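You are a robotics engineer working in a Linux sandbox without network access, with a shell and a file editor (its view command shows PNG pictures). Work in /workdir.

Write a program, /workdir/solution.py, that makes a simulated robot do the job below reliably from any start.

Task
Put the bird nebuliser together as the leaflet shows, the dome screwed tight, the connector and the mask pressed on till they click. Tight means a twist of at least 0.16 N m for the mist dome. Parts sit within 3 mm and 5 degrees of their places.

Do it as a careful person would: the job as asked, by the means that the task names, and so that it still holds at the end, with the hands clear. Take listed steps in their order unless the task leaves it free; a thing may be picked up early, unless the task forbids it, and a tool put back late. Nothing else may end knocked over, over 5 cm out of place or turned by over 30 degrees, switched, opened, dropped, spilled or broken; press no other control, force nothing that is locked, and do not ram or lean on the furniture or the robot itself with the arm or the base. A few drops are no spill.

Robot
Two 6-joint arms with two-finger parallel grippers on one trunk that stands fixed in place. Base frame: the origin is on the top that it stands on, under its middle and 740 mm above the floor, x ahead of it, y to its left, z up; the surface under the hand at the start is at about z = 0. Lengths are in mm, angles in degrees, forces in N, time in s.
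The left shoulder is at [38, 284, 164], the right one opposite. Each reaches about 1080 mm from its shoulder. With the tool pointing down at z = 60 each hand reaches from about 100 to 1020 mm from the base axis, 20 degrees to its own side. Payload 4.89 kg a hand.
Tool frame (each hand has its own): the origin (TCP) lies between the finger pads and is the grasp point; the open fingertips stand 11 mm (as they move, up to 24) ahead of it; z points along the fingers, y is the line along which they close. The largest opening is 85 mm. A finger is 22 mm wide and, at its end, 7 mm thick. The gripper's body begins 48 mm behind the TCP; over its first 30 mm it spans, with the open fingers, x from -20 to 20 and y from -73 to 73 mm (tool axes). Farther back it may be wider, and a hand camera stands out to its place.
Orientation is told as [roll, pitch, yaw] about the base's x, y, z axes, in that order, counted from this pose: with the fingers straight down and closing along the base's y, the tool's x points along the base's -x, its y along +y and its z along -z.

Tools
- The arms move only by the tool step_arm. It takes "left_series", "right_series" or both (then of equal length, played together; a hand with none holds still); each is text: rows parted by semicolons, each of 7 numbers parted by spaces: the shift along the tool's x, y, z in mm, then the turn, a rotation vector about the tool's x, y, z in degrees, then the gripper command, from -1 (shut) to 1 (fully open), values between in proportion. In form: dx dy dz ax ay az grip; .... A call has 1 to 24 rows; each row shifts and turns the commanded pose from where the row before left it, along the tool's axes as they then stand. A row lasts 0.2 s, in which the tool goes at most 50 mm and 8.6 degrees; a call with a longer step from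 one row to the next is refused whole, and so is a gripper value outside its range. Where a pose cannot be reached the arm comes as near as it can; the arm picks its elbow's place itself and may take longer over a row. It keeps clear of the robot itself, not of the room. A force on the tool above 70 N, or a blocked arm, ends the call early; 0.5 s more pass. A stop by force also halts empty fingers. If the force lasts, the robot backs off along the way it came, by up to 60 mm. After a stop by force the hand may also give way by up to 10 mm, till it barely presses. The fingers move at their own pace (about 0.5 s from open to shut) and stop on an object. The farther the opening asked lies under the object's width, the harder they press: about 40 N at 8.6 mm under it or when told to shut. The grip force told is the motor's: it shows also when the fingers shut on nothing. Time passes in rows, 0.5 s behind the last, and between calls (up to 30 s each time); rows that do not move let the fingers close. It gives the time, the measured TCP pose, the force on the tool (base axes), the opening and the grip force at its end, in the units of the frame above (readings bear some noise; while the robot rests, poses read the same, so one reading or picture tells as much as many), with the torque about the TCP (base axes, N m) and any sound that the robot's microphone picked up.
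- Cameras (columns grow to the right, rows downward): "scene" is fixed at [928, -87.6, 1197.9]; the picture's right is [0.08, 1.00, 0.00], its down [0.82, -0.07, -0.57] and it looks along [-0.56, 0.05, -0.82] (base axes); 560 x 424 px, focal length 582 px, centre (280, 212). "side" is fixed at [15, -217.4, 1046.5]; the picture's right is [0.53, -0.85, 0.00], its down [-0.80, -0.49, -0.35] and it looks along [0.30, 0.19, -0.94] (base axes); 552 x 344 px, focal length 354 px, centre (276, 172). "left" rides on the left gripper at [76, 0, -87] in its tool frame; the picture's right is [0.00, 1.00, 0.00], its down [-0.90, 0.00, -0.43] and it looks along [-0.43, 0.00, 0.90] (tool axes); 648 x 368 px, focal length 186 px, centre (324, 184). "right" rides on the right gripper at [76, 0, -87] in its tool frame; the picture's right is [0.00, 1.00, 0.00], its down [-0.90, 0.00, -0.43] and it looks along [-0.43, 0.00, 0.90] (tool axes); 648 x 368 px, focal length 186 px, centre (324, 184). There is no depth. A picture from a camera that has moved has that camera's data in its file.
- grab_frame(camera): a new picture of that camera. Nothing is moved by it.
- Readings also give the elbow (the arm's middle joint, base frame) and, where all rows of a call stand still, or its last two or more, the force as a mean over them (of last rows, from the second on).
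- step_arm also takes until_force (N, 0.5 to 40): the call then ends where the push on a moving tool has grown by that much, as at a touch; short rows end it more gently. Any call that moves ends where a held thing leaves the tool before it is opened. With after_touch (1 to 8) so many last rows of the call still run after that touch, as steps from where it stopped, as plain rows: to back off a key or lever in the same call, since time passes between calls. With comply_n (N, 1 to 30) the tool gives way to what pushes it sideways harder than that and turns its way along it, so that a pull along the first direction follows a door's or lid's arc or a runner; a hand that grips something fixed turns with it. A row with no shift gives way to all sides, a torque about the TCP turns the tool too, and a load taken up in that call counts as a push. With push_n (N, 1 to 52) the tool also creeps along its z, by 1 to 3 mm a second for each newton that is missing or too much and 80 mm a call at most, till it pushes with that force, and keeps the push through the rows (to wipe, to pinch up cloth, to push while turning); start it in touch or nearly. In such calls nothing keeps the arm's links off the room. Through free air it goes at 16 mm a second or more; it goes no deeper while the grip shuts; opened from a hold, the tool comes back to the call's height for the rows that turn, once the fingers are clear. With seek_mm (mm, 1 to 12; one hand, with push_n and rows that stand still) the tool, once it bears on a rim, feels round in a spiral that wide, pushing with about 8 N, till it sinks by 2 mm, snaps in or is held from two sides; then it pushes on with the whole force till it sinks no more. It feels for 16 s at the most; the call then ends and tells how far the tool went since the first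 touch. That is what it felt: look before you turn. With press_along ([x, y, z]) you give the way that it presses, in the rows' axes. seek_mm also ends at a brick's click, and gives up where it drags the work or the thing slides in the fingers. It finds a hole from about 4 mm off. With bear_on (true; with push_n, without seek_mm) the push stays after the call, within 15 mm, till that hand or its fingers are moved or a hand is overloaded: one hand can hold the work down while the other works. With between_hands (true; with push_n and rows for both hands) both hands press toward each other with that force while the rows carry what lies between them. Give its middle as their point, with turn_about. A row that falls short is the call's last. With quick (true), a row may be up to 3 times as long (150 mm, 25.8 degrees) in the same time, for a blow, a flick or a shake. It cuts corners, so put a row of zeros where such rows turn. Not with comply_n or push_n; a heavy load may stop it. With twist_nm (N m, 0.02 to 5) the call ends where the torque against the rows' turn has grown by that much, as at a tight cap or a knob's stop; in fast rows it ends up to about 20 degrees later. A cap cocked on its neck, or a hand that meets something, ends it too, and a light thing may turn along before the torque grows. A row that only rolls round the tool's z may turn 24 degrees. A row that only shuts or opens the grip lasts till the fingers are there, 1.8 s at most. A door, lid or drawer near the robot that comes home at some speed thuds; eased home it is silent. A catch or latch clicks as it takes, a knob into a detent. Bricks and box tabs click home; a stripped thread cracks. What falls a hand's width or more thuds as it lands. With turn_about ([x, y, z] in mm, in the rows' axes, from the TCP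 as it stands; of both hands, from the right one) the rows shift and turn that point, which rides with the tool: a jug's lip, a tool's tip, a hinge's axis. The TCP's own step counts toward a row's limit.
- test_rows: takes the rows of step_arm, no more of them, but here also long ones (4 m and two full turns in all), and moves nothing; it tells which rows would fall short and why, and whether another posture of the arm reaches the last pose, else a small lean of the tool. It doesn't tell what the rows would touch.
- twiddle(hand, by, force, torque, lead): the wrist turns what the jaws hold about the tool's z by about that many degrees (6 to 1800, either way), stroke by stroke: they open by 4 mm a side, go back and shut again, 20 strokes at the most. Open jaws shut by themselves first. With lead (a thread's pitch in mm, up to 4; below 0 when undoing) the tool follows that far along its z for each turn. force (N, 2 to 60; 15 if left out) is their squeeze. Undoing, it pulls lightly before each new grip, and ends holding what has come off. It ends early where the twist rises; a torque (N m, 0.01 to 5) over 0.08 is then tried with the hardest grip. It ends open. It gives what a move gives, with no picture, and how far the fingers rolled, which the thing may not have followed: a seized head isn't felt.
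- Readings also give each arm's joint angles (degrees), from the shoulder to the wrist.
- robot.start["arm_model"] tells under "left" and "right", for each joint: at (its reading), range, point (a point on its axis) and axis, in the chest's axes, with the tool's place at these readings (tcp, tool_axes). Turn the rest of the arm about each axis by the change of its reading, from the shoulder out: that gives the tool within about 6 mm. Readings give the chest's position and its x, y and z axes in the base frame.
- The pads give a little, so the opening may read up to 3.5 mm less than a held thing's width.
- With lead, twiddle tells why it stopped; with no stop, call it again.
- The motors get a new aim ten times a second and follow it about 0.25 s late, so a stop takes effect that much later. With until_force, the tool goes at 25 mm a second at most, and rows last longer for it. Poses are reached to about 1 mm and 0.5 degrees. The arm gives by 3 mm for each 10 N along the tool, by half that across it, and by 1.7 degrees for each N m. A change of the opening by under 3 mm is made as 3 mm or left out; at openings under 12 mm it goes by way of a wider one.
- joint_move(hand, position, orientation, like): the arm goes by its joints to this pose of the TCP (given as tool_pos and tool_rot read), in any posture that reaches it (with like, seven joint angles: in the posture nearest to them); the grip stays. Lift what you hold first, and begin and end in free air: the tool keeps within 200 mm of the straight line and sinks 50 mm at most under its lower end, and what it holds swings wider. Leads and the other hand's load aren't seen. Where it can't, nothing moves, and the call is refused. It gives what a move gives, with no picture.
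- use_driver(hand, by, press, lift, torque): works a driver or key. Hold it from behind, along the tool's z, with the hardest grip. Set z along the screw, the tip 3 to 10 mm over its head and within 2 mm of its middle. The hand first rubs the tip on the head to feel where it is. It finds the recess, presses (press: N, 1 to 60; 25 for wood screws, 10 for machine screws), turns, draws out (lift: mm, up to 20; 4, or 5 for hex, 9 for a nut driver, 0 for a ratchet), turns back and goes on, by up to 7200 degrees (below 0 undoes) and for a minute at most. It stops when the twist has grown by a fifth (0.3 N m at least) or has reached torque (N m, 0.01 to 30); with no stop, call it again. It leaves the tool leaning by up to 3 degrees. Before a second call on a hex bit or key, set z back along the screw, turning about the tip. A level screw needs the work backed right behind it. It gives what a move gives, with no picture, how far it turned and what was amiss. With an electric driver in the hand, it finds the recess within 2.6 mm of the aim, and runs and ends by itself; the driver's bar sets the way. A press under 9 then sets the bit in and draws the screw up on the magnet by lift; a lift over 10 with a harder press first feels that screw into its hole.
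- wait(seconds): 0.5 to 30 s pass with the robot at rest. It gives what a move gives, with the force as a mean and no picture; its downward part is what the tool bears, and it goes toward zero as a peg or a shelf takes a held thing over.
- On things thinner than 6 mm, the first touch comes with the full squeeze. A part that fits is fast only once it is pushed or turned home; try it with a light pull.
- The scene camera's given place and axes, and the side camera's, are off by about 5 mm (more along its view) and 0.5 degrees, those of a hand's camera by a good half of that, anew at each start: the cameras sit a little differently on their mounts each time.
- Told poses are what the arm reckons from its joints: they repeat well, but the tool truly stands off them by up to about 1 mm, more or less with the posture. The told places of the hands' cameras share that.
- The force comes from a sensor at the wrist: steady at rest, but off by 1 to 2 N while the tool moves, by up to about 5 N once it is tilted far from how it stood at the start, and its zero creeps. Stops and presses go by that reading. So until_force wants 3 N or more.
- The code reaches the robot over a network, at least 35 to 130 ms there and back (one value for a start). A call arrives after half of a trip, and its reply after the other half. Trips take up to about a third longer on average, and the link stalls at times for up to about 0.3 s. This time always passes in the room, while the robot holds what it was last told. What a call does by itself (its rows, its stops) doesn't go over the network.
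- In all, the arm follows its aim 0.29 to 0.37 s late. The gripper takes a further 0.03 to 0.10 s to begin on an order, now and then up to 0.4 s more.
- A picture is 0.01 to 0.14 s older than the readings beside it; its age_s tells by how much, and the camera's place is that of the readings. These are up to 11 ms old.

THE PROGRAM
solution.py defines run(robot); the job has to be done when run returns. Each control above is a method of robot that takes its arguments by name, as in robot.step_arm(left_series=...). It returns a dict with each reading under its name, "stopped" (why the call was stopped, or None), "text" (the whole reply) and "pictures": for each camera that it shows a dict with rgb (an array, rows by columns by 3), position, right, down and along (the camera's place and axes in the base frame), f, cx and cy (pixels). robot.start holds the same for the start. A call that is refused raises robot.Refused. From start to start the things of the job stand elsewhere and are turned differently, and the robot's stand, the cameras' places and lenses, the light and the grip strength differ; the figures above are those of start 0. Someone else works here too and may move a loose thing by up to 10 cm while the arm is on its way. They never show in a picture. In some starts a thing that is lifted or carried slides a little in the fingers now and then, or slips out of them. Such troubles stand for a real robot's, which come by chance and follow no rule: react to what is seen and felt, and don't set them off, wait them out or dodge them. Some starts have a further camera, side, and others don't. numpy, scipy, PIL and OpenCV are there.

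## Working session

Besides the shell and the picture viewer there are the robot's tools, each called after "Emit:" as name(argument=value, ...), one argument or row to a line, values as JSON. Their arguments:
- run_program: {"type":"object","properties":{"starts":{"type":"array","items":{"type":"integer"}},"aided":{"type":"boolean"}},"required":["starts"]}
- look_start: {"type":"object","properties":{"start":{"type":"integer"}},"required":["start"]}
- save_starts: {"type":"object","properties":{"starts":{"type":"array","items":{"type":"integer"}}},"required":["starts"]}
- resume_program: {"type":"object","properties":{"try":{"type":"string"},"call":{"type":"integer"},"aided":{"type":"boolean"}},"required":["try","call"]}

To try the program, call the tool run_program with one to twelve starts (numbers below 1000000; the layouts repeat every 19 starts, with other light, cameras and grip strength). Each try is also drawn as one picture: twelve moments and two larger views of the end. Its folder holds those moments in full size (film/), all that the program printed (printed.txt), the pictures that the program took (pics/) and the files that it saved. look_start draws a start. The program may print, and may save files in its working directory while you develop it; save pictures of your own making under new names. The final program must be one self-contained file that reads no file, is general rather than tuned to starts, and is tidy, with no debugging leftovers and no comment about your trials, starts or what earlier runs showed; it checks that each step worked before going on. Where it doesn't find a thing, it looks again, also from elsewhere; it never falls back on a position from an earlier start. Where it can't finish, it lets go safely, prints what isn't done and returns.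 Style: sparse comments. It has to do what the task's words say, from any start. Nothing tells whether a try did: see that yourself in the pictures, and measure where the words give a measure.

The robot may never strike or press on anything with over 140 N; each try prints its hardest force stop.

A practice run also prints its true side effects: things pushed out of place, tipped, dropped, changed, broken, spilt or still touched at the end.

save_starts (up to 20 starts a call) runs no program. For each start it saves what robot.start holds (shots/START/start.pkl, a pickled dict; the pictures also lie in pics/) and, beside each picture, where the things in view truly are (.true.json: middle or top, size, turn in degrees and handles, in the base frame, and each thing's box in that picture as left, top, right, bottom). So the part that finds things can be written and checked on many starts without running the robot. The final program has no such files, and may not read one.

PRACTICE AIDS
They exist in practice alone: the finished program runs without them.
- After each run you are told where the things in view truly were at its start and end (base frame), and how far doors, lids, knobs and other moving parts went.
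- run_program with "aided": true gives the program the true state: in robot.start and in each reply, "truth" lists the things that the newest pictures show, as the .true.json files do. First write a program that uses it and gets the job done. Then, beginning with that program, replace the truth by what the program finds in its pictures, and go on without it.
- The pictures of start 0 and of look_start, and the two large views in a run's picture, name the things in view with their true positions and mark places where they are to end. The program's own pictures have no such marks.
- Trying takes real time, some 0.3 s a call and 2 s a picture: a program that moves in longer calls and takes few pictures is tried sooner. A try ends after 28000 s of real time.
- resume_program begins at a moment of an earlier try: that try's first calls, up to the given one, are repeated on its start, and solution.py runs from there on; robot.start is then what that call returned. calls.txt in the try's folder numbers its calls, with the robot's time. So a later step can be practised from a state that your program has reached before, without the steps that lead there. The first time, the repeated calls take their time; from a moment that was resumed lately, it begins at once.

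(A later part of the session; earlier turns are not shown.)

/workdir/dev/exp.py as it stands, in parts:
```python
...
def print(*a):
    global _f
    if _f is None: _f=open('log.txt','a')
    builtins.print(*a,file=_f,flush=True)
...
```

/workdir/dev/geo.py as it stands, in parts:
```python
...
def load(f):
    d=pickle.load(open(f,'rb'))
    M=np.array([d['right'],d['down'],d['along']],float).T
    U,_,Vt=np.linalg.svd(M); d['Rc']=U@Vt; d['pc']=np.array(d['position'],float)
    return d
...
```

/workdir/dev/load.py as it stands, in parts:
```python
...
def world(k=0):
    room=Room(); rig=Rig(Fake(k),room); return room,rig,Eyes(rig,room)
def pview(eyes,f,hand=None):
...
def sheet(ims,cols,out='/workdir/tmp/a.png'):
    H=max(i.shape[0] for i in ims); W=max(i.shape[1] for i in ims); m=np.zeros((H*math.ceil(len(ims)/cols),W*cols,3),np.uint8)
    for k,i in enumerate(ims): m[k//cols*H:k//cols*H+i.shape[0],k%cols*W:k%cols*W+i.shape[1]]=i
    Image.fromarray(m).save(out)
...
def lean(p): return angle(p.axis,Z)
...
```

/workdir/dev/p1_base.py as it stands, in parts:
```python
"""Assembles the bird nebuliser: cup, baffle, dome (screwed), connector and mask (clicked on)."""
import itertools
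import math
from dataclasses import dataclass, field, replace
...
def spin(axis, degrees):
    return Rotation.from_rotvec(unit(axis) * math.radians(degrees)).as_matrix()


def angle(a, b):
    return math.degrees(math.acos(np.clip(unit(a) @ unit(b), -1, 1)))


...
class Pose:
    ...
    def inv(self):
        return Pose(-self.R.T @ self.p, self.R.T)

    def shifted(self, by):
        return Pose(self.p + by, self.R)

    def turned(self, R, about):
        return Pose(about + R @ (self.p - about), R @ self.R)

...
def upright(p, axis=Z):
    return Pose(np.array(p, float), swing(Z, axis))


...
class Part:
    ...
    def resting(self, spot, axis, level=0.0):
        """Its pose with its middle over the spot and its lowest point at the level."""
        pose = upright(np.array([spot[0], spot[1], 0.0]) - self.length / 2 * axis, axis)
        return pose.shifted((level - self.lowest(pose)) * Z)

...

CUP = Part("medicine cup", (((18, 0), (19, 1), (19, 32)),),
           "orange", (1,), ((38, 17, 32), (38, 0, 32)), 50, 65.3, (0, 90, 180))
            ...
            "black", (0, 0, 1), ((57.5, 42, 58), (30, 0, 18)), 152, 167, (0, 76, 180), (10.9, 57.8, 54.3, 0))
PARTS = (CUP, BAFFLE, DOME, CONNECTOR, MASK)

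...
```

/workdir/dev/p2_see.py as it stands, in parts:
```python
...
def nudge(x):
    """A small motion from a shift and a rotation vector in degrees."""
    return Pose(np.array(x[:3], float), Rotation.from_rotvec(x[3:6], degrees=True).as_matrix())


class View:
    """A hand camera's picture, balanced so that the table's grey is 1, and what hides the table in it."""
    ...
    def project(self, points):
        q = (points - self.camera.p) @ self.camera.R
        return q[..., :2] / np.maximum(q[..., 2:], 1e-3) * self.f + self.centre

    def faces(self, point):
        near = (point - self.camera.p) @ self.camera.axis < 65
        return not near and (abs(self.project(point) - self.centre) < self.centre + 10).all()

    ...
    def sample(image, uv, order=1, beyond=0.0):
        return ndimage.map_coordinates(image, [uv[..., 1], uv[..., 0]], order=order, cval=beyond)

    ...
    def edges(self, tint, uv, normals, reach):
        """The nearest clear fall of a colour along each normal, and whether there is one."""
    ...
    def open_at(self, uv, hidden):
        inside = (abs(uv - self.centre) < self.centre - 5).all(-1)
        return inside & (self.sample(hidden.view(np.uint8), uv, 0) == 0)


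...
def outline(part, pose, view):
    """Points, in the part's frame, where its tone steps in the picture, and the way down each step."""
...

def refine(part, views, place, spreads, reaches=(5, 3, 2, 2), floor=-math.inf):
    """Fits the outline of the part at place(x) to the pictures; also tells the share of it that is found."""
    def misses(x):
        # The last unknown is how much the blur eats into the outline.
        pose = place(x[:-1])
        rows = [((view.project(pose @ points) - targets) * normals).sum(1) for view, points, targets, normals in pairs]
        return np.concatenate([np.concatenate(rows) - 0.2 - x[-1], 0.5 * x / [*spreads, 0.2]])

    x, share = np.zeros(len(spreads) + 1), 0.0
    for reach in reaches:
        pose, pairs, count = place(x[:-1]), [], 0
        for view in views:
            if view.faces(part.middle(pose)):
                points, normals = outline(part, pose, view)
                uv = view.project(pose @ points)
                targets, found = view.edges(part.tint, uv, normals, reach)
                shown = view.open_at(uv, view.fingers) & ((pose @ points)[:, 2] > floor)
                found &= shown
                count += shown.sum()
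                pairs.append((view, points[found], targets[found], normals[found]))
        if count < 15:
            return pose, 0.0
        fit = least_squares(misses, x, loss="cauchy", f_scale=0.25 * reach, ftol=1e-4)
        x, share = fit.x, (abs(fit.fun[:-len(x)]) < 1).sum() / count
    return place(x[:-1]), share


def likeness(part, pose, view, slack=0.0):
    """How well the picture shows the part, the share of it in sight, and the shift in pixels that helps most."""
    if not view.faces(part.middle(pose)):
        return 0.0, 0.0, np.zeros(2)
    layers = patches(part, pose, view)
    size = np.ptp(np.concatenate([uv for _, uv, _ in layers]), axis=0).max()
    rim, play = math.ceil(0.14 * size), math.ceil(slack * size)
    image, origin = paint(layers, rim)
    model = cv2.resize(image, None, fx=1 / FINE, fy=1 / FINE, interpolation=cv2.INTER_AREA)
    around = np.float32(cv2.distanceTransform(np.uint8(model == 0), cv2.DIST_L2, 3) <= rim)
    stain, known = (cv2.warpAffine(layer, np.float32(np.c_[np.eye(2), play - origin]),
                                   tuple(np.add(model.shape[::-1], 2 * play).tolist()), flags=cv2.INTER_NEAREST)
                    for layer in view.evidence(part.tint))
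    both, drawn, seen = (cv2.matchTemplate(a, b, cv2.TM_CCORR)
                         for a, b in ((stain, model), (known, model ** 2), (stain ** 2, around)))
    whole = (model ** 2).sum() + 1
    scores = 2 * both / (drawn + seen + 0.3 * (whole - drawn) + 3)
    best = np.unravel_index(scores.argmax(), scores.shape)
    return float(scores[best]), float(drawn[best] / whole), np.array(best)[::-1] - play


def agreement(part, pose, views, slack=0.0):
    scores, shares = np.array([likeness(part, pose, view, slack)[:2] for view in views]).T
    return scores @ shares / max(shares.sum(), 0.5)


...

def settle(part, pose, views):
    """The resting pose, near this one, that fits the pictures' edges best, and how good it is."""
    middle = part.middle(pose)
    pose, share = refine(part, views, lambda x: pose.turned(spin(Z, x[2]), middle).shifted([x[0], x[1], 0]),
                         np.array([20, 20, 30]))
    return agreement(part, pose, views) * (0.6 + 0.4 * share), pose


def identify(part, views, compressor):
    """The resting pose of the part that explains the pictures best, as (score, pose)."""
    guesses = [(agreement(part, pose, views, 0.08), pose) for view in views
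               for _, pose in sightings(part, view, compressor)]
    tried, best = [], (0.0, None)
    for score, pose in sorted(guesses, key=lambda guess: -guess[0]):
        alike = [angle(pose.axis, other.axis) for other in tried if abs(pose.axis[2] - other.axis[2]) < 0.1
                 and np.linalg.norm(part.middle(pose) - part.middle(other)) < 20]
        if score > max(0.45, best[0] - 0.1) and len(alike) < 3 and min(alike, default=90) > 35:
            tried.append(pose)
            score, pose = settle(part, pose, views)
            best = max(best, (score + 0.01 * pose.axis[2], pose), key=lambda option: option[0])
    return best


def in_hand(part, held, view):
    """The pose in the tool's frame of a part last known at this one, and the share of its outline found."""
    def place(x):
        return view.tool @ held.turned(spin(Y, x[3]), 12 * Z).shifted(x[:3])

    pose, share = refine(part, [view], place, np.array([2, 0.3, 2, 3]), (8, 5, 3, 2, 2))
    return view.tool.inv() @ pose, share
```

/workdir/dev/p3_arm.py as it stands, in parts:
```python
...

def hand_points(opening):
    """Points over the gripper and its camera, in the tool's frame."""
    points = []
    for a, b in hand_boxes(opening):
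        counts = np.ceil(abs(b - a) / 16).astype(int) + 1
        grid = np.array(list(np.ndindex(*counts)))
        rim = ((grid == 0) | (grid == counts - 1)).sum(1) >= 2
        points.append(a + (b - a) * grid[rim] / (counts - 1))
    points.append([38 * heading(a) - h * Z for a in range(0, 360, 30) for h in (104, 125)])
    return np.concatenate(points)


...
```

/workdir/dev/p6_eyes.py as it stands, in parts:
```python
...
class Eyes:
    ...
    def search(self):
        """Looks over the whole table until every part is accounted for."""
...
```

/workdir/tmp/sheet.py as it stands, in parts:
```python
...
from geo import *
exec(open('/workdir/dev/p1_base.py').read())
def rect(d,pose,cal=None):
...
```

```bash
cd /workdir/dev; python3 - <<'E'
s=open('p1_base.py').read()
old=s[s.index("CUP = Part("):s.index("PARTS = (")]
new='''CUP = Part("medicine cup", (((18, 0), (19, 1.3), (19, 32)),),
           "orange", (1,), ((38, 17, 32), (38, 0, 32)), 50, 65.3, (0, 90, 180))
BAFFLE = Part("mist baffle", (((14, 0), (15.3, 2), (15.3, 6.3)), ((19, 6.3), (19, 10.6)), ((9, 10.6), (9, 24.3))),
              "green", (1, 1, 1), ((17.5, 12.5, 24.5), (38, 0, 10.5)), 75, 82, (0, 126, 180))
DOME = Part("mist dome", (((29.2, 0), (29.4, 15)), ((28.3, 15), (28.5, 44), (14.4, 56.5), (14.4, 58)),
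                          ((10.9, 58), (10.9, 72.3), (10, 73.6))),
            "sky", (1, 0.5, 0.5), ((57, 12, 44),), 54, 62.6, (0, 90, 122), (27, 0, 0, 0.5))
CONNECTOR = Part("ribbed connector", (((14.9, 0), (14.8, 40.5), (11, 43)), ((11, 43), (11, 54.5), (10, 56))),
                 "blue", (1, 1), ((30, 10, 41),), 112, 128, (0, 90, 180))
MASK = Part("beak mask", (((15, 0), (15, 20)), ((15, 20), (28, 50), (28, 53.6)), ((28.9, 53.6), (28.9, 57.3))),
            "black", (0, 0, 1), ((57.5, 42, 58), (30, 0, 18)), 152, 167, (0, 76, 180), (10.9, 57.3, 53.8, 0))
'''
s=s.replace(old,new).replace("import itertools\n","import functools\nimport itertools\n")
open('p1_base.py','w').write(s)

s=open('p3_arm.py').read()
s=s.replace("def hand_points(opening):","@functools.lru_cache(maxsize=64)\ndef hand_points(opening):")
open('p3_arm.py','w').write(s)

s=open('p2_see.py').read()
old=s[s.index("def refine("):s.index("def likeness(")]
new='''def refine(part, views, place, spreads, reaches=(5, 3, 2, 2), floor=-math.inf):
    """Fits the outline of the part at place(x) to the pictures; also tells the share of it that is found."""
    def gaps(x):
        # The last unknown is how much the blur eats into the outline.
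        pose = place(x[:-1])
        return np.concatenate([((view.project(pose @ points) - targets) * normals).sum(1)
                               for view, points, targets, normals in pairs]) - 0.2 - x[-1]

    def misses(x):
        # Neighbouring points err alike, so a picture counts as some twenty measurements.
        gap, scale = gaps(x), 0.25 * reach
        weight = 2.5 * math.sqrt(20 * len(pairs) / max(count, 20 * len(pairs)))
        return np.concatenate([weight * scale * np.sign(gap) * np.sqrt(np.log1p((gap / scale) ** 2)),
                               x / [*spreads, 0.2]])

    x, share = np.zeros(len(spreads) + 1), 0.0
    for reach in reaches:
        pose, pairs, count = place(x[:-1]), [], 0
        for view in views:
            if view.faces(part.middle(pose)):
                points, normals = outline(part, pose, view)
                uv = view.project(pose @ points)
                targets, found = view.edges(part.tint, uv, normals, reach)
                shown = view.open_at(uv, view.fingers) & ((pose @ points)[:, 2] > floor)
                found &= shown
                count += shown.sum()
                pairs.append((view, points[found], targets[found], normals[found]))
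        if count < 15:
            return pose, 0.0
        x = least_squares(misses, x, ftol=1e-4).x
        share = (abs(gaps(x)) < 1).sum() / count
    return place(x[:-1]), share


'''
s=s.replace(old,new)
old=s[s.index("def in_hand("):]
new='''def in_hand(part, held, view):
    """The pose in the tool's frame of a part last known at this one, and the share of its outline found."""
    def fit(start, spreads, reaches):
        pose, share = refine(part, [view], lambda x: view.tool @ start.turned(spin(Y, x[3]), 12 * Z).shifted(x[:3]),
                             spreads, reaches)
        return view.tool.inv() @ pose, share

    same, slid = fit(held, (0.7, 0.7, 0.7, 1), (3, 2, 2)), fit(held, (6, 0.7, 6, 10), (12, 8, 5, 3, 2, 2))
    return slid if slid[1] > same[1] + 0.12 else same
'''
s=s.replace(old,new)
old=s[s.index("def settle("):s.index("def identify(")]
new='''def slid_on_table(part, pose):
    middle = part.middle(pose)
    return lambda x: pose.turned(spin(Z, x[2]), middle).shifted([x[0], x[1], 0])


def settle(part, pose, views):
    """The resting pose, near this one, that fits the pictures' edges best, and how good it is."""
    pose, share = refine(part, views, slid_on_table(part, pose), (20, 20, 30))
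    return agreement(part, pose, views) * (0.6 + 0.4 * share), pose


'''
s=s.replace(old,new)
open('p2_see.py','w').write(s)
E
cat > /workdir/tmp/t.py <<'E'
exec(open('/workdir/dev/load.py').read())
room,rig,eyes=world(1)
import re
for run in sorted(glob.glob('/workdir/runs/02[12]_start*')):
    L=open(run+'/log.txt').read().splitlines(); print(run)
    for a,b in zip(L,L[1:]):
        m=re.search(r'pic (v\d+)',a)
        if not m or not b.startswith(('    follow','    in_hand','    sits')): continue
        part=[p for p in PARTS if p.name[-6:] in b][0]; kind=b.split()[0]
        v=pview(eyes,run+'/'+m[1]+'.pkl'); t=np.array(v.truth[part.name]['centre']) if part.name in v.truth else np.zeros(3)
        if kind=='follow':
            p0=room.loose[part]; pose,share=refine(part,[v],slid_on_table(part,p0),(1,1,1.5),(4,2,2))
            if share<.75 or np.linalg.norm(pose.p-p0.p)>1.2: print(' ',m[1],kind,part.name[-6:],'%.2f'%share,pose.p-p0.p,'%.1f'%angle(pose.axis,p0.axis),'err',part.middle(pose)-t)
        elif kind=='in_hand':
            pose,share=in_hand(*v.hold,v); print(' ',m[1],kind,part.name[-6:],'%.2f'%share,pose.p-v.hold[1].p,'%.1f'%angle(pose.axis,v.hold[1].axis),'err',part.middle(v.tool@pose)-t, 'neck',v.neck)
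        else:
            seat=upright(v.neck+part.seat*Z); pose, share = refine(part, [v], lambda x: seat @ nudge([*x, 0]), (1,1,4,3,3),floor=part.mouth-1)
            print(' ',m[1],kind,part.name[-6:],'%.2f'%share,part.middle(pose)-part.middle(seat),'%.1f'%lean(pose))
E
python3 /workdir/tmp/t.py
```

```text
/workdir/runs/021_start1
  v019 follow ne cup 0.00 [0. 0. 0.] 0.0 err [ 25.63 -95.93   0.  ]
  v026 in_hand ne cup 1.00 [0.66 0.06 0.23] 0.4 err [-0.74  0.3  -0.14] neck [327.14  59.97   0.12]
  v027 sits ne cup 1.00 [-0.18  0.24  0.47] 1.3
  v032 in_hand baffle 0.97 [ 0.23 -0.73  0.57] 0.6 err [-0.21 -0.52 -1.3 ] neck [327.66  59.71  -0.11]
  v033 sits baffle 1.00 [ 1.4  -0.72  0.77] 3.2
  v037 follow t dome 0.66 [0.16 0.17 0.  ] 0.0 err [-0.92  0.33  0.  ]
  v038 in_hand t dome 0.76 [-0.3   0.19  0.27] 0.2 err [-1.21 -0.02 -0.49] neck [327.14  59.97   0.12]
  v039 sits t dome 0.76 [ 0.54  1.36 -1.77] 1.4
  v043 follow nector 0.71 [-0.21 -0.28  0.  ] 0.4 err [-0.89 -0.7   0.  ]
  v044 in_hand nector 0.95 [ 0.39 -1.07 -0.33] 0.2 err [-0.16 -0.43 -0.25] neck [327.66  59.71  -0.11]
  v045 sits nector 1.00 [-0.01 -0.11  0.59] 0.7
  v048 follow k mask 1.00 [ 0.99 -0.73  0.  ] 0.0 err [-0.51 -0.83 -1.35]
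  v050 in_hand k mask 1.00 [-0.26 -1.09 -0.39] 0.1 err [-0.61 -0.71 -0.85] neck [327.66  59.71  -0.11]
  v051 in_hand k mask 0.96 [-1.63 -0.03 -2.22] 2.2 err [ 1.76 -1.72 -2.89] neck [327.66  59.71  -0.11]
  v052 sits k mask 1.00 [ 0.48 -0.16  0.17] 0.3
/workdir/runs/022_start0
  v021 in_hand ne cup 1.00 [ 0.86  0.02 -0.45] 0.5 err [ 1.24 -1.47 -0.47] neck [328.23 -41.02   1.34]
  v022 sits ne cup 1.00 [ 0.07  0.26 -0.11] 0.3
  v027 in_hand baffle 0.92 [0.07 0.22 0.47] 0.4 err [ 0.3  -0.26 -0.9 ] neck [328.19 -39.77   0.89]
  v028 sits baffle 1.00 [ 0.53  1.47 -1.16] 2.9
  v031 follow t dome 0.74 [-0.01 -0.24  0.  ] 0.3 err [-0.35 -0.62  0.  ]
  v032 follow t dome 0.40 [-0.22 -0.09  0.  ] 0.9 err [ 0.06 -0.53  0.  ]
  v035 follow t dome 0.69 [-0.06  0.84  0.  ] 0.7 err [-0.7   1.38  0.  ]
  v036 follow t dome 0.69 [ 0.25 -0.05  0.  ] 0.0 err [-0.67  0.98  0.  ]
  v037 in_hand t dome 0.83 [-0.22  0.41  0.62] 0.0 err [-0.44 -0.08  0.87] neck [328.19 -39.77   0.89]
  v038 sits t dome 0.75 [-0.41  0.99 -1.43] 1.1
  v043 in_hand nector 0.95 [-0.33 -0.03  0.15] 0.4 err [ 0.08 -1.05  0.91] neck [328.23 -41.02   1.34]
  v044 in_hand nector 0.97 [ 0.16 -0.09 -0.15] 0.0 err [ 0.79 -1.81  0.48] neck [328.23 -41.02   1.34]
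  v045 sits nector 1.00 [ 0.39 -0.23 -0.03] 2.0
  v050 in_hand k mask 1.00 [-0.17  0.54 -0.85] 0.1 err [-0.12  1.01  0.29] neck [328.19 -39.77   0.89]
  v051 sits k mask 1.00 [0.3  0.72 0.11] 0.8
/workdir/runs/022_start2
  v021 in_hand ne cup 1.00 [ 0.42 -0.58  0.09] 0.1 err [-1.6  -1.03 -0.29] neck [326.94 -40.41   0.14]
  v022 sits ne cup 1.00 [-0.2  -0.22  0.97] 0.3
  v027 in_hand baffle 0.94 [-0.26 -0.15  0.22] 0.5 err [ 0.41  0.05 -0.41] neck [327.94 -39.84   0.43]
  v028 sits baffle 1.00 [ 0.43  1.35 -1.34] 3.0
  v032 follow t dome 0.56 [-0.51 -0.53  0.  ] 0.4 err [-0.87 -0.64  0.  ]
  v039 follow t dome 0.74 [-1.    0.24  0.  ] 0.3 err [-0.68  0.97  0.  ]
  v040 follow t dome 0.65 [-0.85  0.16  0.  ] 0.0 err [-1.13  0.9   0.  ]
/workdir/runs/022_start3
  v021 in_hand ne cup 1.00 [ 0.31 -0.36 -0.09] 0.2 err [-0.43 -0.09  0.48] neck [277.27  59.46   0.76]
  v022 sits ne cup 1.00 [-0.61  0.09 -0.21] 1.4
  v027 in_hand baffle 1.00 [0.04 1.09 0.1 ] 0.2 err [-0.64  0.88  0.38] neck [278.19  60.39   0.61]
  v028 sits baffle 1.00 [0.27 0.5  0.71] 1.3
  v032 follow t dome 0.59 [0.04 0.02 0.  ] 0.1 err [-0.75  1.42 -0.  ]
  v035 follow t dome 0.64 [-0.42  1.16  0.  ] 0.2 err [-0.75  1.45  0.  ]
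  v036 follow t dome 0.53 [0.11 0.35 0.  ] 0.1 err [-0.92  1.43  0.  ]
  v037 in_hand t dome 0.79 [-0.27  1.42  1.86] 3.0 err [ 0.47  3.55 -1.36] neck [278.19  60.39   0.61]
  v038 in_hand t dome 0.77 [ 0.07 -0.09 -0.48] 0.9 err [ 0.74  3.18 -1.04] neck [278.19  60.39   0.61]
  v039 sits t dome 0.77 [-0.01  0.89 -1.52] 0.9
  v044 in_hand nector 0.93 [-0.2  -0.51  0.26] 0.0 err [-0.62 -0.98 -0.41] neck [277.27  59.46   0.76]
  v045 sits nector 1.00 [-0.28  0.22 -1.02] 0.2
  v050 in_hand k mask 0.95 [ 0.54  1.21 -0.81] 0.4 err [-0.42  1.07  0.01] neck [278.19  60.39   0.61]
  v051 in_hand k mask 0.99 [ 0.07 -0.02 -0.27] 0.2 err [-1.89 -0.6   1.51] neck [278.19  60.39   0.61]
  v052 sits k mask 1.00 [-0.19 -0.02  0.05] 0.6
/workdir/runs/022_start4
  v021 in_hand ne cup 1.00 [ 0.75 -0.4   0.16] 0.4 err [-0.25 -0.03  0.06] neck [327.6    9.7    0.77]
  v022 sits ne cup 1.00 [-0.07  0.16 -0.29] 1.0
  v026 follow baffle 0.00 [0. 0. 0.] 0.0 err [-66.37  32.78  -0.85]
  v031 in_hand baffle 0.71 [-0.05 -0.63  0.56] 0.4 err [-0.23 -0.69 -0.83] neck [327.04  10.4   -0.05]
  v032 sits baffle 1.00 [-0.04  0.71 -0.99] 0.9
  v035 follow t dome 0.63 [ 0.98 -0.09  0.  ] 0.2 err [-0.37  0.14  0.  ]
  v036 follow t dome 0.55 [0.29 0.75 0.  ] 0.1 err [-0.27  0.47  0.  ]
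  v037 in_hand t dome 0.68 [-0.45 -0.2   1.34] 0.3 err [-0.58  0.14 -0.66] neck [327.04  10.4   -0.05]
  v038 in_hand t dome 0.80 [-0.33 -0.05 -0.17] 0.3 err [ 1.53  1.46 -1.64] neck [327.04  10.4   -0.05]
  v039 sits t dome 0.76 [ 0.7   1.32 -1.94] 1.6
/workdir/runs/022_start5
  v021 in_hand ne cup 1.00 [-0.23  0.07 -0.41] 0.0 err [ 0.11 -0.16  0.03] neck [327.94  60.09   0.95]
  v022 sits ne cup 1.00 [-0.69  0.    0.09] 1.6
  v027 in_hand baffle 1.00 [0.78 0.34 0.25] 0.2 err [ 0.44  1.03 -0.37] neck [328.56  60.38   1.03]
  v028 sits baffle 1.00 [0.39 0.4  0.63] 1.5
  v032 follow t dome 0.96 [-1.56  0.19  0.  ] 0.1 err [0.37 0.68 0.  ]
  v033 in_hand t dome 0.87 [-0.24  0.64  0.17] 0.1 err [0.24 0.4  1.04] neck [328.56  60.38   1.03]
  v034 sits t dome 0.77 [ 0.34  1.19 -1.79] 1.1
  v039 in_hand nector 0.85 [ 7.74  0.04 -0.4 ] 8.2 err [-0.83  0.7   4.3 ] neck [327.94  60.09   0.95]
  v040 in_hand nector 0.74 [ 0.13 -0.02 -0.05] 0.3 err [-4.09  3.54 -9.93] neck [327.94  60.09   0.95]
  v041 in_hand nector 0.76 [-0.1   0.08 -0.23] 0.2 err [ -3.64   3.22 -10.19] neck [327.94  60.09   0.95]
  v042 sits nector 1.00 [-0.6  -0.25 -0.01] 0.6
  v047 in_hand k mask 0.99 [-0.09  0.09 -0.78] 0.7 err [ 0.64 -0.39 -0.5 ] neck [327.94  60.09   0.95]
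  v048 sits k mask 0.99 [ 0.18 -0.05  0.17] 0.3
/workdir/runs/022_start6
  v021 in_hand ne cup 0.92 [ 0.05  0.69 -0.23] 0.2 err [ 0.53 -0.01 -0.55] neck [228.96   9.98   0.64]
  v022 sits ne cup 1.00 [0.02 0.37 0.83] 1.0
  v027 in_hand baffle 0.92 [-0.04  0.26  0.15] 0.5 err [ 0.78 -0.33 -0.62] neck [229.07   9.78   0.38]
  v028 sits baffle 1.00 [0.97 0.14 0.34] 1.6
  v031 follow t dome 0.68 [-0.51  0.34  0.  ] 0.1 err [ 0.26  0.57 -0.  ]
  v032 follow t dome 0.60 [-1.07 -0.17  0.  ] 0.1 err [-0.33  0.4  -0.  ]
  v036 follow t dome 0.98 [-2.23  3.57  0.  ] 0.0 err [ 1.03 -1.39  0.  ]
  v039 follow t dome 0.80 [ 0.47 -1.12  0.  ] 0.6 err [ 1.12 -1.3   0.  ]
  v040 follow t dome 0.94 [-2.14  3.31  0.  ] 0.1 err [ 1.34 -1.63  0.  ]
  v044 follow t dome 0.96 [-2.18  3.75  0.  ] 0.0 err [ 1.1  -1.58  0.  ]
  v048 follow t dome 0.92 [-2.28  3.24  0.  ] 0.1 err [ 1.08 -1.53  0.  ]
```

```bash
cat >> /workdir/dev/load.py <<'E'
def dots(v,part,pose,scale=4,crop=None,reach=2,floor=-99):
    pts,ns=outline(part,pose,v); uv=v.project(pose@pts); tg,ok=v.edges(part.tint,uv,ns,reach); sh=v.open_at(uv,v.fingers)&((pose@pts)[:,2]>floor)
    if crop is None: c=(uv.min(0)+uv.max(0))/2; crop=np.r_[c-80,c+80].astype(int)
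    im=cv2.resize(cv2.warpAffine(v.raw['rgb'],np.float32([[1,0,-crop[0]],[0,1,-crop[1]]]),(int(crop[2]-crop[0]),int(crop[3]-crop[1]))),None,fx=scale,fy=scale,interpolation=cv2.INTER_CUBIC)
    q=lambda u:tuple(np.round((u-crop[:2]+.5)*scale-.5).astype(int).tolist())
    for u,t,o,s in zip(uv,tg,ok,sh):
        if s: cv2.circle(im,q(u),1,(0,255,0) if o and np.linalg.norm(t-u)<1 else (255,255,0) if o else (255,0,0),-1)
        if s and o: cv2.line(im,q(u),q(t),(255,0,255),1)
    return im
E
cat > /workdir/tmp/t.py <<'E'
exec(open('/workdir/dev/load.py').read())
room,rig,eyes=world(1)
ims=[]
for s,n in ((0,32),(3,36),(4,36),(3,39),(3,37),(2,32)):
    v=pview(eyes,'/workdir/runs/022_start%d/v%03d.pkl'%(s,n))
    pose=v.tool@v.hold[1] if v.hold else room.loose.get(DOME) or upright(v.neck+54*Z)
    if DOME in room.loose: pose=DOME.resting(v.truth['mist dome']['centre'],pose.axis,v.neck[2]-.8)
    ims.append(dots(v,DOME,pose))
sheet(ims,3)
E
python3 /workdir/tmp/t.py
```

```text
(no output)
```

View /workdir/tmp/a.png

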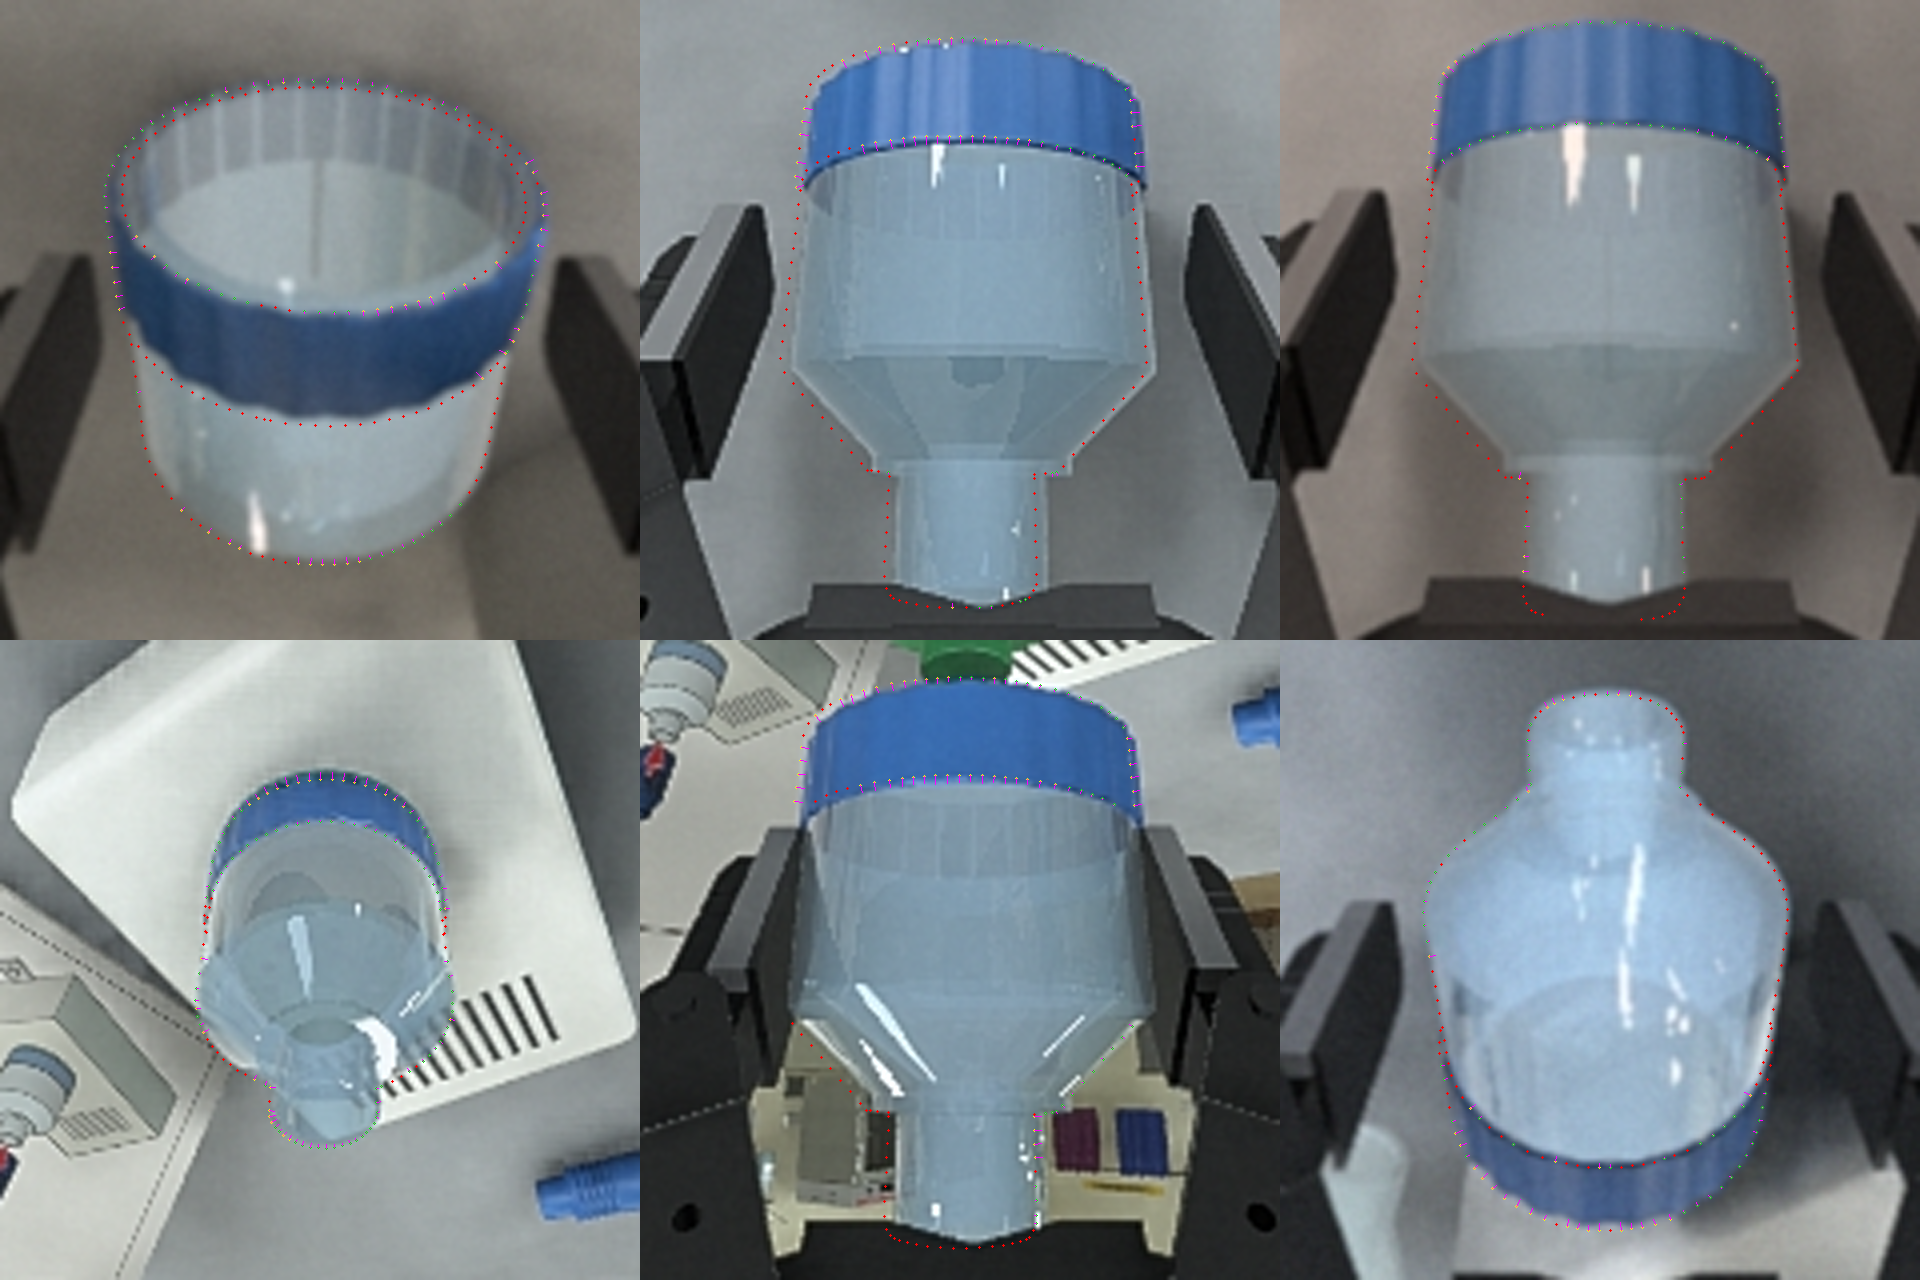

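```bash
cat > /workdir/tmp/t.py <<'E'
exec(open('/workdir/dev/load.py').read())
room,rig,eyes=world(1)
import re
cases=[]
for run in sorted(glob.glob('/workdir/runs/02[12]_start*')):
    L=open(run+'/log.txt').read().splitlines(); n=0
    for a,b in zip(L,L[1:]):
        m=re.search(r'pic (v\d+)',a)
        if m and b.startswith(('    follow t dome','    in_hand t dome')) and n<5:
            v=pview(eyes,run+'/'+m[1]+'.pkl'); n+=1
            cases.append((v,v.tool@v.hold[1] if v.hold else DOME.resting(v.truth['mist dome']['centre'],room.loose[DOME].axis,v.neck[2]-.8)))
def make(sig,thr,lum,tan):
    def edges(self, tint, uv, normals, reach):
        steps = np.arange(-reach - 2.5, reach + 2.6, 0.25)
        spots=uv[:, None] + steps[:, None] * normals[:, None]
        along=normals[:,None,::-1]*[1,-1]
        f=lambda im:-4*ndimage.gaussian_filter1d(np.mean([self.sample(im,spots+t*along) for t in tan],axis=0), sig, axis=1, order=1, mode="nearest")
        falls=f(self.rgb @ np.float32(self.CONTRAST[tint]))
        if lum: falls=falls+np.minimum(lum*abs(f(self.rgb.mean(-1))),2*np.maximum(falls,0))
        before, here, after = falls[:, 9:-11], falls[:, 10:-10], falls[:, 11:-9]
        peaks = here * (here >= before) * (here > after) * (1 - 0.5 * (steps[10:-10] / reach) ** 2)
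        best = np.arange(len(uv)), peaks.argmax(1)
        bend = np.minimum(before[best] - 2 * here[best] + after[best], -1e-9)
        offsets = steps[10:-10][best[1]] + 0.25 * np.clip((before[best] - after[best]) / (2 * bend), -1, 1)
        return uv + offsets[:, None] * normals, peaks[best] > thr
    return edges
for cfg in ((2.6,.035,0,(0,)),(2.6,.018,0,(-1.3,0,1.3)),(3.5,.012,0,(-1.3,0,1.3)),(2.6,.02,.3,(-1.3,0,1.3)),(2.6,.03,.5,(-1.3,0,1.3)),(2.6,.02,.5,(-1.3,0,1.3))):
    View.edges=make(*cfg); good=[];bad=[];err=[]
    for v,pose in cases:
        f=lambda P:refine(DOME,[v],lambda x:P.shifted(x),(.7,.7,.7),(3,2,2))
        p,s=f(pose); good.append(s); err.append(np.linalg.norm(p.p-pose.p)); bad.append(f(pose.shifted(6*v.camera.R[:,1]))[1])
    print(cfg,'good %.2f min %.2f bad %.2f max %.2f err %.2f'%(np.mean(good),min(good),np.mean(bad),max(bad),np.mean(err)))
E
python3 /workdir/tmp/t.py
```

```text
(2.6, 0.035, 0, (0,)) good 0.73 min 0.41 bad 0.08 max 0.17 err 0.93
(2.6, 0.018, 0, (-1.3, 0, 1.3)) good 0.85 min 0.50 bad 0.15 max 0.26 err 1.04
(3.5, 0.012, 0, (-1.3, 0, 1.3)) good 0.85 min 0.51 bad 0.17 max 0.28 err 1.04
(2.6, 0.02, 0.3, (-1.3, 0, 1.3)) good 0.88 min 0.54 bad 0.20 max 0.40 err 1.04
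(2.6, 0.03, 0.5, (-1.3, 0, 1.3)) good 0.87 min 0.56 bad 0.18 max 0.39 err 1.03
(2.6, 0.02, 0.5, (-1.3, 0, 1.3)) good 0.88 min 0.60 bad 0.21 max 0.43 err 1.04
```

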